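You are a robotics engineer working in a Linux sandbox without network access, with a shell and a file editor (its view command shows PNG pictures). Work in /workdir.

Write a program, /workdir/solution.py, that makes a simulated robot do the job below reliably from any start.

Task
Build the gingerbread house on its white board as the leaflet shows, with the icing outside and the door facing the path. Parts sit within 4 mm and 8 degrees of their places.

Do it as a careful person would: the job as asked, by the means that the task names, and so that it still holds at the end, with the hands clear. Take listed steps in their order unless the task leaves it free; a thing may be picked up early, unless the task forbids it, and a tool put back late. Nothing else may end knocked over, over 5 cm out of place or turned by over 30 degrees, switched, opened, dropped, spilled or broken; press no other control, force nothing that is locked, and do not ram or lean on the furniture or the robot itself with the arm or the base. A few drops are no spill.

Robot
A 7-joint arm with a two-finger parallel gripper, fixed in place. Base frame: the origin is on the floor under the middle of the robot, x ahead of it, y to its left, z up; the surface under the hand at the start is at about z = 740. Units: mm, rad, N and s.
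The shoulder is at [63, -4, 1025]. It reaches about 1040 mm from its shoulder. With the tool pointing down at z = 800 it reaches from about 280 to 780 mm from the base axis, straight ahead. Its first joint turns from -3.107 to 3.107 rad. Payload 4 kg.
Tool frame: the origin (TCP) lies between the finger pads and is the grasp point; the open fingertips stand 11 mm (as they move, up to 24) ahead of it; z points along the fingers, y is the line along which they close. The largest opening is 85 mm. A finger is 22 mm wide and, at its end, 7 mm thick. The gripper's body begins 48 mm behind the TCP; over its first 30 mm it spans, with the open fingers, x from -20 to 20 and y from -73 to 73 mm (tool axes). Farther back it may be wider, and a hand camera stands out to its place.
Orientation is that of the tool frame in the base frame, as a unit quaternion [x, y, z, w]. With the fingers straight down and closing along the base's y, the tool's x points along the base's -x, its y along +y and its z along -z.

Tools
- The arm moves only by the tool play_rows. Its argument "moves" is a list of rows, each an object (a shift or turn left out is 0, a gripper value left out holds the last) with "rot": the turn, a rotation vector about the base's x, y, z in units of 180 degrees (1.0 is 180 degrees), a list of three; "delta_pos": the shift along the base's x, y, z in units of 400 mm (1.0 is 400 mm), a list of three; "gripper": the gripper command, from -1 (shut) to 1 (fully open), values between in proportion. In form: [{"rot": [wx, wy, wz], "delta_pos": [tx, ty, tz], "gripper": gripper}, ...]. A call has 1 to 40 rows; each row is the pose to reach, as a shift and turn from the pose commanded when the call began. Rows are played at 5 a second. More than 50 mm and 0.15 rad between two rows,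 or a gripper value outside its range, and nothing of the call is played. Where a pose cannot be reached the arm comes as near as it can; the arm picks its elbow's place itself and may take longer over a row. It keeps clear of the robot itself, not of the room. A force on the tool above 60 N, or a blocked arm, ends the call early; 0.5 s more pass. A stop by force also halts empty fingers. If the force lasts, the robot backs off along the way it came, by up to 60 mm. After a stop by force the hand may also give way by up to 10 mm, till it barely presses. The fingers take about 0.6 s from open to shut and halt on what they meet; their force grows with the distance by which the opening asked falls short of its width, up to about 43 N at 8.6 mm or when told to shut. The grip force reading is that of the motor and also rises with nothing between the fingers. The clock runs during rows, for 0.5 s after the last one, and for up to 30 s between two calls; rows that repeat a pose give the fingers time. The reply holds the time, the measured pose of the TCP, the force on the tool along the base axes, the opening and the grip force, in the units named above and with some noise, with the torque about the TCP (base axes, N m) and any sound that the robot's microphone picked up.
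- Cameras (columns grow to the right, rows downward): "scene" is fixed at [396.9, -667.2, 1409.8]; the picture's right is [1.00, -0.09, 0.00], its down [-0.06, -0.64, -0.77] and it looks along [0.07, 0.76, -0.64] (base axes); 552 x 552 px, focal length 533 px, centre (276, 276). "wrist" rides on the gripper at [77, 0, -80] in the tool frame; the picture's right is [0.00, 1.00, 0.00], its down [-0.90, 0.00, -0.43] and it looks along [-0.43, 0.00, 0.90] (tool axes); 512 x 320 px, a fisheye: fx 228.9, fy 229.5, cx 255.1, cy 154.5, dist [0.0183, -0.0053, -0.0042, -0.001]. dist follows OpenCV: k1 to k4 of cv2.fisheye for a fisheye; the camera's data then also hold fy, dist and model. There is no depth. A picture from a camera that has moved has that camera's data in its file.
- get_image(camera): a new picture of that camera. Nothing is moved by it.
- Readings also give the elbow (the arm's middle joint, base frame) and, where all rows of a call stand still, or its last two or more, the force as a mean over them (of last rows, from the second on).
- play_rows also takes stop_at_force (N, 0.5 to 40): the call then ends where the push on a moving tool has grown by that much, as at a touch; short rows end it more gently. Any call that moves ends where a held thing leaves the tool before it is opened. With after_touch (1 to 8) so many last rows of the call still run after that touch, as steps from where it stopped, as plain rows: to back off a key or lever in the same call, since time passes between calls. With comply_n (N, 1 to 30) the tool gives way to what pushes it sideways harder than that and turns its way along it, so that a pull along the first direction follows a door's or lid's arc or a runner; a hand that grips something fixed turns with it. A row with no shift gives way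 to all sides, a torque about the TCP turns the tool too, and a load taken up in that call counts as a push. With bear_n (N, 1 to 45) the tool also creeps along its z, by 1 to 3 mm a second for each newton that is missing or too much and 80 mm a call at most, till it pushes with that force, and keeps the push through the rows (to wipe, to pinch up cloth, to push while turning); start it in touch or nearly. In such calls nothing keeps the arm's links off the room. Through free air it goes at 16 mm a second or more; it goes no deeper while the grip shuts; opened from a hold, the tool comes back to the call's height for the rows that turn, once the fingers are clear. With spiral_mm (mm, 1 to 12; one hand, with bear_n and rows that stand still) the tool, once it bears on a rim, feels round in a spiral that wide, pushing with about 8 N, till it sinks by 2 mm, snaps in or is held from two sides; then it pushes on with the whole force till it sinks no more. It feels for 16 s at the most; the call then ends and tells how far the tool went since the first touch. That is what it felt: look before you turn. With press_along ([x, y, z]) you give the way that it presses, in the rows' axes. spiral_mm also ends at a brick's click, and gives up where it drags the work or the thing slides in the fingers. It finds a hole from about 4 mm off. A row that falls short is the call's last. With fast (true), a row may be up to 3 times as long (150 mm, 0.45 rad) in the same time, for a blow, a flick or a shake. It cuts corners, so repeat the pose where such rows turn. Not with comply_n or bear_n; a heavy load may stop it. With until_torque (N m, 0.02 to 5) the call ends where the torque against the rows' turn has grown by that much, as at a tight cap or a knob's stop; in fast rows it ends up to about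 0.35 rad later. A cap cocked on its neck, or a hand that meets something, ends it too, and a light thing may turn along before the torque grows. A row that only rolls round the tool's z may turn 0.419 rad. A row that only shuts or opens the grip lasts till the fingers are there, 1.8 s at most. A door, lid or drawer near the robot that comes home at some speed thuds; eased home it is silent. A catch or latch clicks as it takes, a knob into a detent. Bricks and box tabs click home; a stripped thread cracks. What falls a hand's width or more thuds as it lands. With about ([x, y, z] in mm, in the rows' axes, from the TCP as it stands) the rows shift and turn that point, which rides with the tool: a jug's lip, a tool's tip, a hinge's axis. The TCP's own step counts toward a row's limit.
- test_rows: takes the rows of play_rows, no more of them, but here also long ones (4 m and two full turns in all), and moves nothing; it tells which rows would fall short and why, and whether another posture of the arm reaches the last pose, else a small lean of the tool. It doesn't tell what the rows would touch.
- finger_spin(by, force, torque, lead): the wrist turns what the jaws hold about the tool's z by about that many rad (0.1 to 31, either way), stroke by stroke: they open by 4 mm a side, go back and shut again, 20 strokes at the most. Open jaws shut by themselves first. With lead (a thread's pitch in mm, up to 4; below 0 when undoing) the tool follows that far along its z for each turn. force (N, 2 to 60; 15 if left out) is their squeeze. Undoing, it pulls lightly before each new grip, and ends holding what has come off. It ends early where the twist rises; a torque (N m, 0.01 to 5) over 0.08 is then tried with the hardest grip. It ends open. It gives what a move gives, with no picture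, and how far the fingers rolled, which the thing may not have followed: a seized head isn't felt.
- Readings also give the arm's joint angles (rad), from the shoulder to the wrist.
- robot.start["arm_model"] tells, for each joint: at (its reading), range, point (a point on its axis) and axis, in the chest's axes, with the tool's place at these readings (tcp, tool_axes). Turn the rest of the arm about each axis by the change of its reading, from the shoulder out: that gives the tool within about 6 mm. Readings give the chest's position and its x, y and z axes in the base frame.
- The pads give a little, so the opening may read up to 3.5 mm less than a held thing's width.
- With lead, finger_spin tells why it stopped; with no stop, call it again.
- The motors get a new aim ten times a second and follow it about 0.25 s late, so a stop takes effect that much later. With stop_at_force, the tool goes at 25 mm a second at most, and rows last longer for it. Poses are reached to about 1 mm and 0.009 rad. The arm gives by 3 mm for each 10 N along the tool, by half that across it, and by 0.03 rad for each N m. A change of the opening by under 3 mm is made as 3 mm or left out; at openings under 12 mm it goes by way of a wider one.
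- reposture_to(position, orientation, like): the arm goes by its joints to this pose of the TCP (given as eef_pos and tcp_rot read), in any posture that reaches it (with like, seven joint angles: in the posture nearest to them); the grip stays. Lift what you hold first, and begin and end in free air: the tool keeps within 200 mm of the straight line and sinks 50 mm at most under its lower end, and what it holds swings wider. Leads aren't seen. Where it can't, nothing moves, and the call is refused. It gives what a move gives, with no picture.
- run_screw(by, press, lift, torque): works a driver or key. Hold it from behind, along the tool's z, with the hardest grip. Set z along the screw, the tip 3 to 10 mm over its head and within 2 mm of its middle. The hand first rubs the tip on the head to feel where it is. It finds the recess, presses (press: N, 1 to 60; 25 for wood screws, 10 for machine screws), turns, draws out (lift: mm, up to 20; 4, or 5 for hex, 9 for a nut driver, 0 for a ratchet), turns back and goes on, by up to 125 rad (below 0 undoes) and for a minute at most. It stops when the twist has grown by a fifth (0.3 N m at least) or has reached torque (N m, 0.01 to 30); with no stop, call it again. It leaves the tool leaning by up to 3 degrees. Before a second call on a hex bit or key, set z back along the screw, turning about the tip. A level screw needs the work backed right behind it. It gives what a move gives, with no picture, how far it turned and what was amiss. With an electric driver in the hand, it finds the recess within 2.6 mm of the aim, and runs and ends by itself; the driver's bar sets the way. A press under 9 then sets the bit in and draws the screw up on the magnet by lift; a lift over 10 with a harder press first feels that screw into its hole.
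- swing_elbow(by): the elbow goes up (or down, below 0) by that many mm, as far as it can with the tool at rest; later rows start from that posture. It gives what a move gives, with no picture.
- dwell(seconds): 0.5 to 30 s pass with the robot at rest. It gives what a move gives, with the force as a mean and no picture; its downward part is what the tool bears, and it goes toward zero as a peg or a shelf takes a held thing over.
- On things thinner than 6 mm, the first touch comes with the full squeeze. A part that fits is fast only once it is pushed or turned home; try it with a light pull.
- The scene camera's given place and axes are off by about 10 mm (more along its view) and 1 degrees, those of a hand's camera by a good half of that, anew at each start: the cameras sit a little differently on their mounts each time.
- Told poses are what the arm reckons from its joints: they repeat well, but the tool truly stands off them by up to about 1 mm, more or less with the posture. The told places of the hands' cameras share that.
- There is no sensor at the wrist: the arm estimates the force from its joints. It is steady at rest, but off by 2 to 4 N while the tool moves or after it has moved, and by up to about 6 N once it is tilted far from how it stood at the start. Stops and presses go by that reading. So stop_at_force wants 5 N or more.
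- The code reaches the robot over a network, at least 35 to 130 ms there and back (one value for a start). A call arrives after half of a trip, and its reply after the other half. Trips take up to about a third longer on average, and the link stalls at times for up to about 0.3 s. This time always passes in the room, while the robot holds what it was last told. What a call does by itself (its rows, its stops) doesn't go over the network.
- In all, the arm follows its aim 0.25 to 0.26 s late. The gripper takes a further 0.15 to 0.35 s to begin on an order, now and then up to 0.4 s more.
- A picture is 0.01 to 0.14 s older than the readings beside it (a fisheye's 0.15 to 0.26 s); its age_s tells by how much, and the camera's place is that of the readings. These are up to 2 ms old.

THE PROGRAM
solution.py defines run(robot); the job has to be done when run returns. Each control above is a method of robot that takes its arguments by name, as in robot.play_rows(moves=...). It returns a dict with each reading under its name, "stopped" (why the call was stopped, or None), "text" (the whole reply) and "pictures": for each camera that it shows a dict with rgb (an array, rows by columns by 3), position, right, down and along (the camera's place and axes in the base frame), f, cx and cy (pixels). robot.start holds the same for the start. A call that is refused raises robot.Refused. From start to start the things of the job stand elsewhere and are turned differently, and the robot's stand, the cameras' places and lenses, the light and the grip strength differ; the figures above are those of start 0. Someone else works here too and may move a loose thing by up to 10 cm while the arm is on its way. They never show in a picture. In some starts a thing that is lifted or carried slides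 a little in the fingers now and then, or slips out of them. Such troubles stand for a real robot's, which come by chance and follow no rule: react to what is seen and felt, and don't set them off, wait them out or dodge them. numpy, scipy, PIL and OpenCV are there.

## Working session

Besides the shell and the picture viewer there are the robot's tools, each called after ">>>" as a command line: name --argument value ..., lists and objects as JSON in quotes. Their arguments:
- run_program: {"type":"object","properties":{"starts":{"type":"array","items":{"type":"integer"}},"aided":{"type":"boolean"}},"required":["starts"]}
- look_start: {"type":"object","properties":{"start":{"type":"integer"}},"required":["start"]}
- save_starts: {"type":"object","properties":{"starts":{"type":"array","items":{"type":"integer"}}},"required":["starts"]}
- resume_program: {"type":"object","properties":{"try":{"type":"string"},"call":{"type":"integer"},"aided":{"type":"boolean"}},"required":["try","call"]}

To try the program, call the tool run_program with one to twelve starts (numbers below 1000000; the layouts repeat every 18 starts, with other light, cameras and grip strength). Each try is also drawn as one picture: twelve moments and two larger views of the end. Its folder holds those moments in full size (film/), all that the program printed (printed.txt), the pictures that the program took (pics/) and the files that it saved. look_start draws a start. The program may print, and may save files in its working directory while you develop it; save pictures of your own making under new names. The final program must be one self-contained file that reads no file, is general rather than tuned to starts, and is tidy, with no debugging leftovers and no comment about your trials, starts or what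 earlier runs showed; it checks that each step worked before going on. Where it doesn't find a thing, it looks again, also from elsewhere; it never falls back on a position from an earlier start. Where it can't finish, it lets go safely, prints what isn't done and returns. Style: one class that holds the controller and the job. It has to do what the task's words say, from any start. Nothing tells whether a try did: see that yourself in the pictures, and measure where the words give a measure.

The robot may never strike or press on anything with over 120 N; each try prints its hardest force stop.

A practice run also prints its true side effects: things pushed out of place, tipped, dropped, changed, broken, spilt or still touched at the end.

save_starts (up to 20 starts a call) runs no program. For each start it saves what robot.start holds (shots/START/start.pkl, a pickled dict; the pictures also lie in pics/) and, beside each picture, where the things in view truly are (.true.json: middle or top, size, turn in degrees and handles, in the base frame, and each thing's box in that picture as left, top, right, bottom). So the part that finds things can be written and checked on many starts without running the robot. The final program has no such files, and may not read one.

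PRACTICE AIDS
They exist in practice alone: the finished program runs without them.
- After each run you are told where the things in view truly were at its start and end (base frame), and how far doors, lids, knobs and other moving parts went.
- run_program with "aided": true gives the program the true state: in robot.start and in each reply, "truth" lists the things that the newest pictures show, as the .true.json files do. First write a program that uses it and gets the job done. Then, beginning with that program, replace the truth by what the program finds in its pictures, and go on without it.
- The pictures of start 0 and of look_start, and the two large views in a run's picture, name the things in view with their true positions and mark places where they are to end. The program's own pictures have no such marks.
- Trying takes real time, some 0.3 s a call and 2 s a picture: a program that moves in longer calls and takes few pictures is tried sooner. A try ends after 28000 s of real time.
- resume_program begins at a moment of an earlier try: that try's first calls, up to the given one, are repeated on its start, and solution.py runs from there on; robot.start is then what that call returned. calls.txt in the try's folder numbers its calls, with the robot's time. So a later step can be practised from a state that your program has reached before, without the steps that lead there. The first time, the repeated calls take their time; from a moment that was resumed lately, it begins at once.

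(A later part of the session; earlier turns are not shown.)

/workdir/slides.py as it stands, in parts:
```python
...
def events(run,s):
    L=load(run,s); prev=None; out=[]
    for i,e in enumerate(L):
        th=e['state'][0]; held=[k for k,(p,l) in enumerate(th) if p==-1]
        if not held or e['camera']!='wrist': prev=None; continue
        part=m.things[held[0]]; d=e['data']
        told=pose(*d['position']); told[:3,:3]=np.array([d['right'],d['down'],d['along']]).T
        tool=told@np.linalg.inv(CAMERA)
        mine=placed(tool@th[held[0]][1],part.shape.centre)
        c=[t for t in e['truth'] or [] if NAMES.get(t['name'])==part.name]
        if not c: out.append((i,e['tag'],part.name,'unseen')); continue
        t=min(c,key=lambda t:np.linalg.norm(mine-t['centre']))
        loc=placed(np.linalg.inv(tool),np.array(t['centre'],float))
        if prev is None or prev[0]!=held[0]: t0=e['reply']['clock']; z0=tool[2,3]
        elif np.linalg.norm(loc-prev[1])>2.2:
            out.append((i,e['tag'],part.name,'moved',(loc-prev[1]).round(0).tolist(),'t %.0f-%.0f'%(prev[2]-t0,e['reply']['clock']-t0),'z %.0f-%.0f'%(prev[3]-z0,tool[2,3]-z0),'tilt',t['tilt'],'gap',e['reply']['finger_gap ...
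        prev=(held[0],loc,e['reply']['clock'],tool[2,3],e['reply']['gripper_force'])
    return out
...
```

View /workdir/v/a.png

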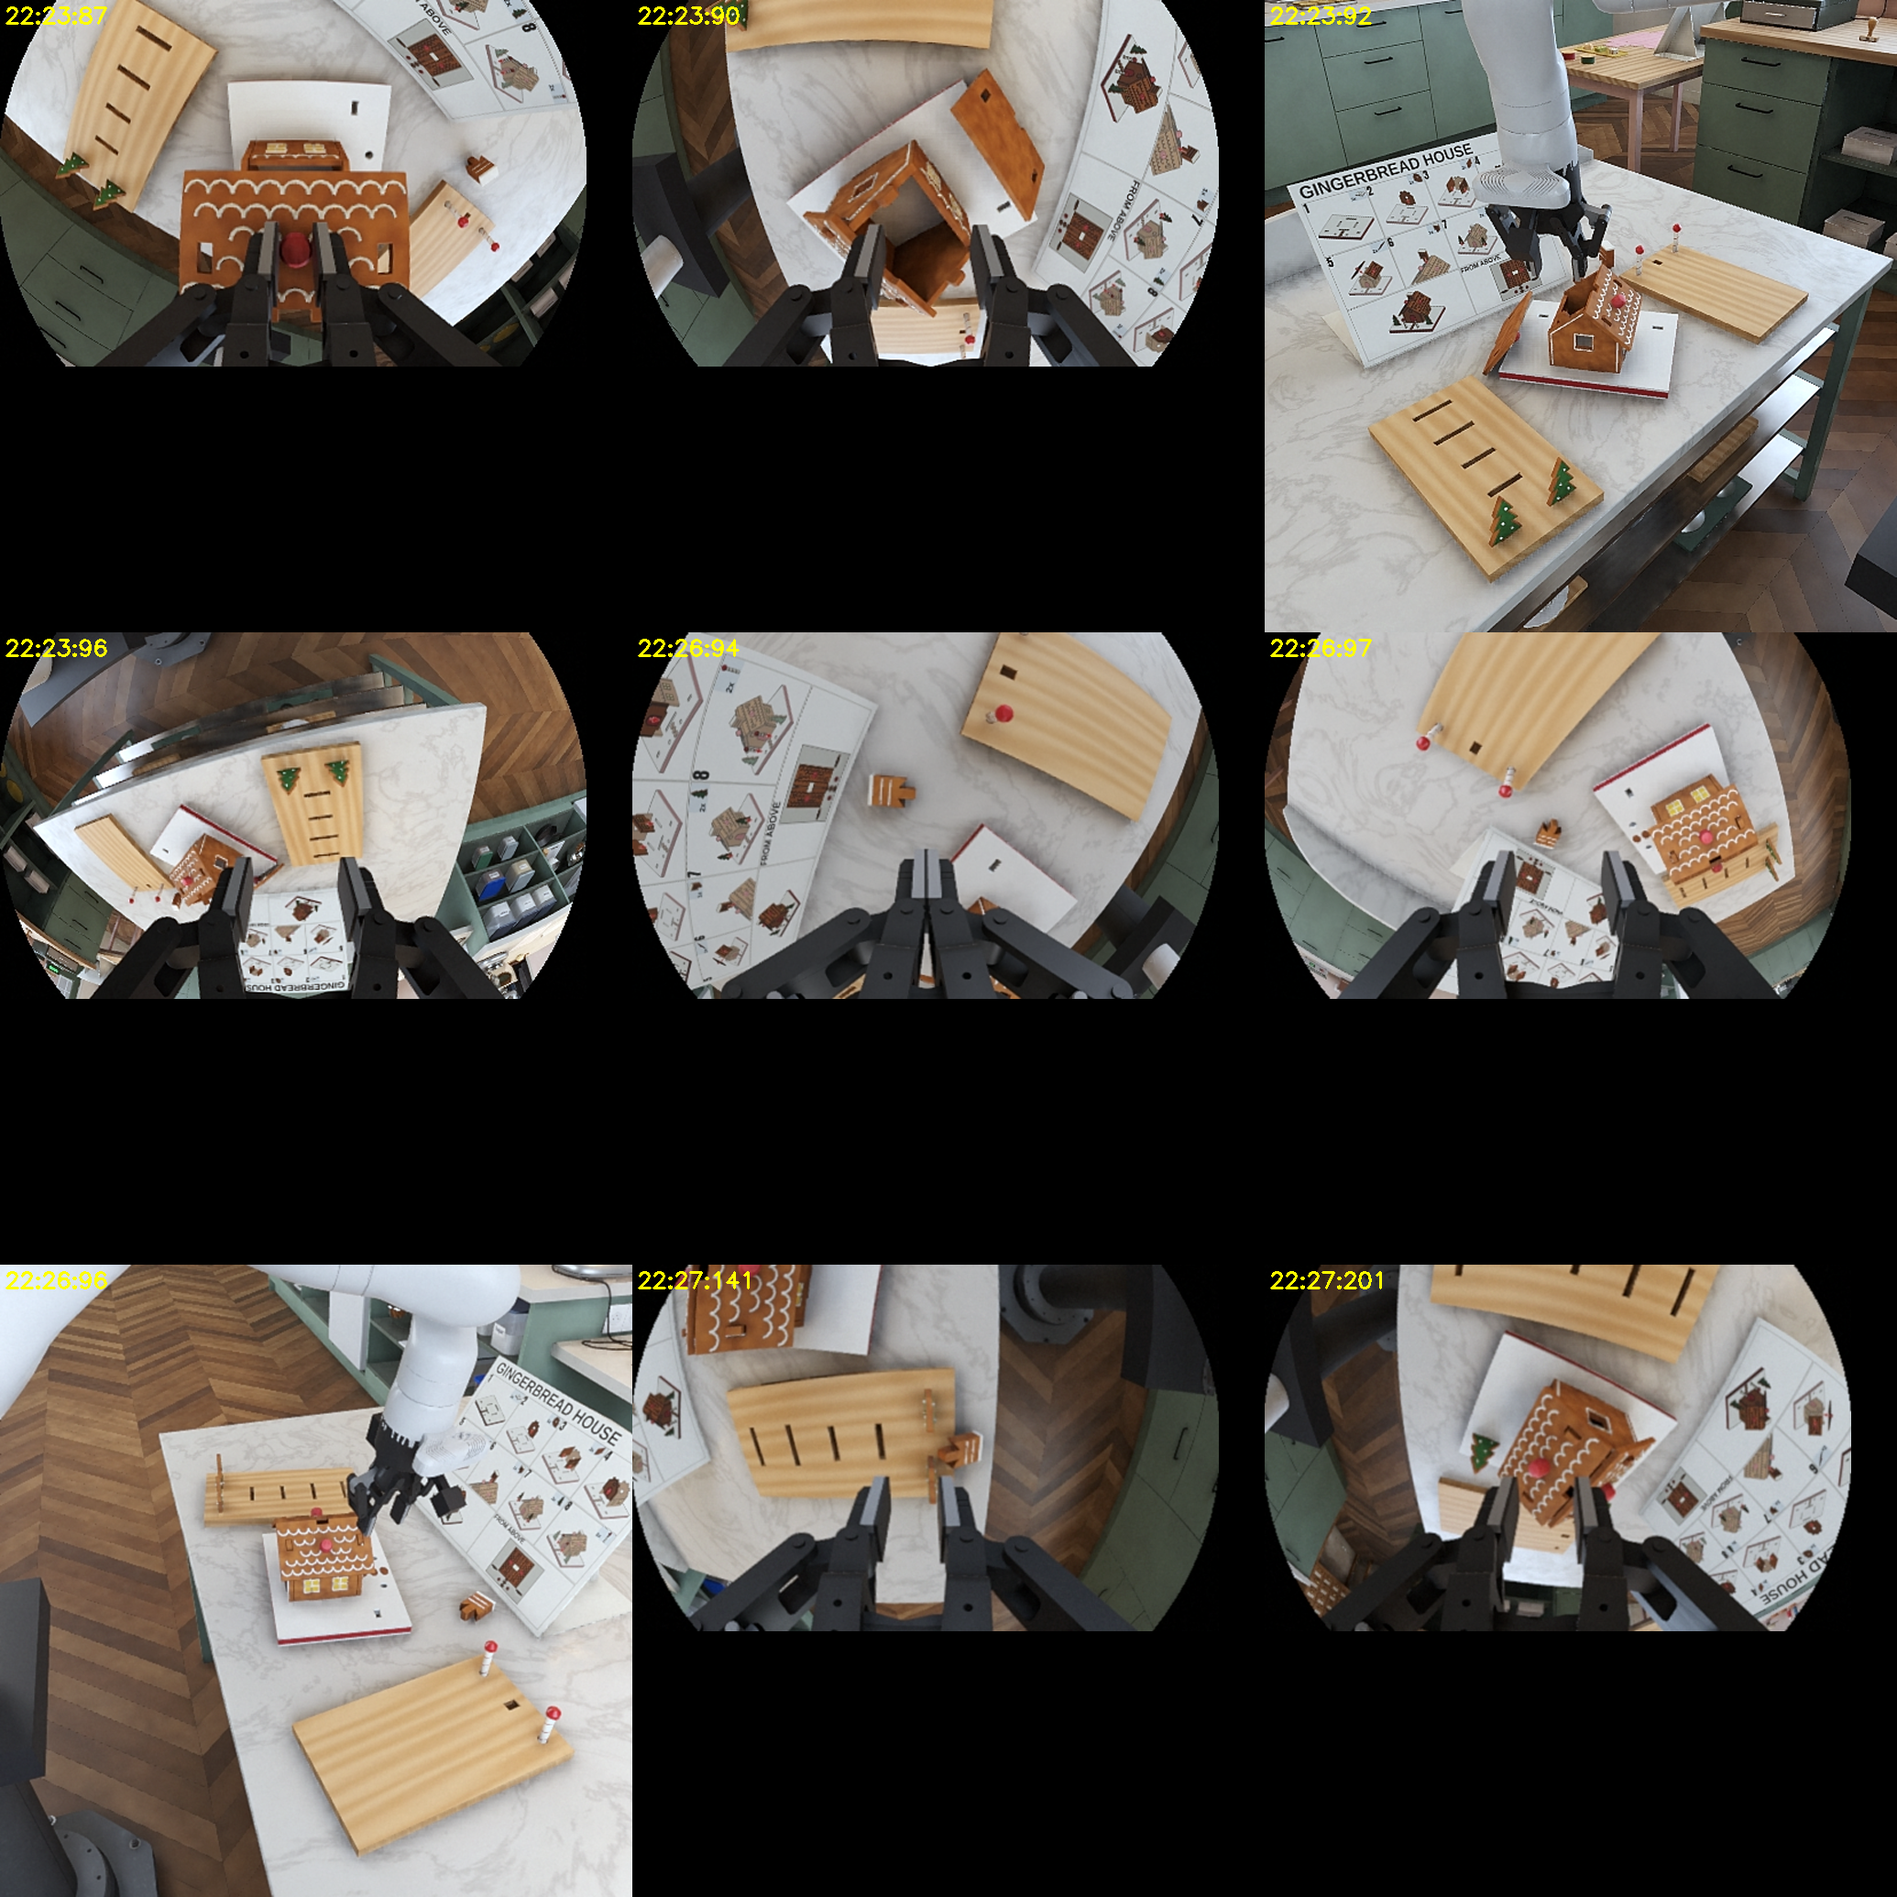

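```bash
cd /workdir && sed -i "s/        if not held or e\['camera'\]!='wrist': prev=None; continue/        if e['camera']!='wrist': continue\n        if not held: prev=None; continue/" slides.py && python slides.py 22 | cut -c1-150; grep -A40 "^#79 " runs/022_start23/dev.txt | grep -v "side\|choose [wd]" | cut -c1-160 | head -40
```

```text
22 19 66 approach roof moved [1.0, -0.0, 2.0] t 2-10 z 28-161 tilt 39 gap 17.9 F 17.6
22 19 110 approach tree moved [0.0, -1.0, 6.0] t 16-20 z 186-37 tilt 1 gap 6.7 F 28.8
22 20 50 sink wall moved [1.0, 1.0, -2.0] t 20-26 z 9-7 tilt 4 gap 6.8 F 20.4
22 20 64 put door gable moved [-0.0, -1.0, 4.0] t 10-14 z 39-19 tilt 0 gap 6.8 F 20.9
22 20 92 approach roof moved [-1.0, 2.0, 4.0] t 2-10 z 28-159 tilt 40 gap 18.0 F 10.2
22 20 106 approach chimney moved [-1.0, 2.0, 3.0] t 2-11 z 28-193 tilt 1 gap 18.4 F 21.1
22 20 120 approach tree moved [-0.0, 0.0, 3.0] t 2-6 z 28-187 tilt 0 gap 6.8 F 21.2
22 20 134 approach tree moved [-0.0, -0.0, 4.0] t 2-8 z 28-189 tilt 1 gap 6.8 F 20.6
22 21 110 approach tree moved [0.0, -2.0, -0.0] t 2-16 z 28-188 tilt 0 gap 6.6 F 27.3
22 21 124 approach tree moved [2.0, -2.0, -1.0] t 2-16 z 28-189 tilt 1 gap 6.6 F 26.4
22 23 89 approach roof moved [-105.0, -0.0, 31.0] t 16-18 z 195-104 tilt 40 gap 13.2 F 15.7
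22 25 11 approach window gable moved [-1.0, -2.0, 6.0] t 2-9 z 28-129 tilt 0 gap 6.8 F 21.9
22 25 86 approach wall moved [0.0, 0.0, 3.0] t 6-9 z 129-40 tilt 1 gap 6.8 F 22.1
22 25 98 approach wall moved [3.0, -1.0, 6.0] t 2-16 z 28-159 tilt 9 gap 6.8 F 21.4
22 26 25 approach wall moved [1.0, -0.0, 4.0] t 2-10 z 28-129 tilt 0 gap 6.9 F 24.6
22 26 68 approach roof moved [-0.0, 0.0, 3.0] t 6-9 z 161-100 tilt 37 gap 18.1 F 11.8
22 26 94 approach chimney moved [-22.0, -40.0, 164.0] t 2-4 z 28-147 tilt 89 gap 0.0 F 25.1
22 27 27 approach wall moved [0.0, 1.0, 7.0] t 6-9 z 130-40 tilt 1 gap 6.7 F 39.5
22 27 73 approach roof moved [3.0, 3.0, 132.0] t 2-4 z 28-124 tilt 0 gap 13.2 F 24.8
22 27 110 approach chimney moved [0.0, 2.0, 1.0] t 2-11 z 28-255 tilt 0 gap 34.3 F 39.7
22 31 57 approach door gable moved [1.0, 0.0, 5.0] t 2-9 z 28-158 tilt 0 gap 6.8 F 34.4
22 31 107 approach roof moved [3.0, 0.0, 122.0] t 2-4 z 28-117 tilt 0 gap 13.3 F 16.2
22 31 120 approach roof moved [-0.0, -1.0, 4.0] t 2-7 z 28-189 tilt 40 gap 17.7 F 14.1
22 31 182 put tree moved [-0.0, -0.0, 15.0] t 12-16 z 38-18 tilt 0 gap 6.8 F 35.1
22 32 53 approach door gable moved [-1.0, -2.0, 1.0] t 2-16 z 28-129 tilt 1 gap 6.8 F 20.9
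22 32 151 approach stick moved [1.0, -2.0, -0.0] t 2-15 z 28-188 tilt 1 gap 16.0 F 7.1
22 36 39 approach wall moved [-1.0, -2.0, 0.0] t 2-12 z 28-128 tilt 0 gap 6.8 F 36.9
#79 c174 t=282 release wrist real=351 q=[-0.5  0.6 -0.8  2.1 -0.5 -0.1  1.1]
   track board 0.90 0.75 [ 0.08 -0.18 -0.55  0.03 -0.21 -0.01]
   choose roof [0.77] False [ 0.15 -0.04 -0.12  0.29  0.15 -0.16]
   present roof 0.84 0.90 [ 0.07 -0.35 -0.41  0.24 -0.01 -0.09]
   carry roof 46.57 [   0.      9.     34.46 -180.    -40.    -90.  ]
   unwind [ 480.2    -0.1  1051.07  179.76    0.24   89.84] [-0.45  0.33 -0.62  1.51  0.2   1.36  1.38]
#81 c181 t=309 approach wrist real=369 q=[ 0.3  1.1  1.1  1.1 -0.3  1.7 -2. ]
   track roof 0.84 0.91 [ 0.16  0.14  1.3   1.47  0.29 -0.  ]
#82 c183 t=311 approach wrist real=371 q=[ 0.3  1.2  1.   1.2 -0.4  1.6 -2.1]
   track roof 0.83 0.88 [-0.18  0.28 -1.22 -0.02 -0.08  0.05]
#83 c186 t=314 reach wrist real=373 q=[ 0.3  1.3  1.   1.2 -0.4  1.5 -2.1]
   track roof 0.87 0.81 [ 0.11 -0.19 -0.53 -0.84 -0.02 -0.06]
   gripped roof 18.00 16.60 [ 1.57 -0.34 -1.29  0.33 -0.35 -0.22]
#84 c189 t=318 grip wrist real=377 q=[ 0.3  1.2  1.   1.2 -0.4  1.5 -2.1]
     TRUTH roof [494.0, -181.0, 774.0] -63.0 0 mine-true [0.5 0.1 0.3]
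#85 c191 t=320 take wrist real=379 q=[ 0.3  1.2  1.   1.2 -0.4  1.6 -2.1]
     TRUTH roof [494.0, -181.0, 802.0] -63.0 0 mine-true [ 0.9 -0.   0. ]
   choose roof [0.81] False [-0.07 -0.05  0.04 -0.31 -0.22  0.09]
#87 c195 t=334 approach wrist real=394 q=[ 0.4  1.   0.3  0.4 -0.2  1.8  0.3]
     TRUTH roof [684.0, 200.0, 969.0] 123.0 39 mine-true [ 0.7 -0.1  0.1]
   track board 0.79 0.56 [-0.68  0.26 -0.18 -0.05  0.14 -0.24]
   choose roof [0.7] False [-0.14  0.02 -0.17 -0.47 -0.38 -0.19]
   TEXT 197 stopped in row 7: the held thing left the tool; the commanded pose is now the measured one
   short stopped in row 7: the held thing left the tool; the commanded pose is now the measured one [ 0.8 -1.1  1.4] [ 0.03  0.17 -0.36  0.14  0.39  0.43]
#89 c198 t=337 approach wrist real=398 q=[ 0.4  1.   0.3  0.6 -0.3  1.5  0.4]
     TRUTH roof [736.0, 240.0, 773.0] 127.0 128 mine-true [-51.7 -40.8 105.7]
   dropped roof
#90 c201 t=343 recover wrist real=402 q=[ 0.4  0.9  0.1  0.8 -0.1  1.5  1.2]
     TRUTH roof [735.0, 240.0, 773.0] 127.0 126 mine-true [-70.6 -53.8  77.9]
   choose roof [0.21 0.24 0.23] False [-0.26  0.43 -1.55 -0.53 -2.05  0.15]
   track board 0.41 0.44 [-3.07 -1.93 -4.45  0.01  0.03  0.78]
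#91 c203 t=346 find wrist real=406 q=[0.8 0.7 0.1 1.  0.2 1.5 1.4]
   search board 0.62 0.63 [640.64 148.14 759.66   0.05   0.1   32.86]
```

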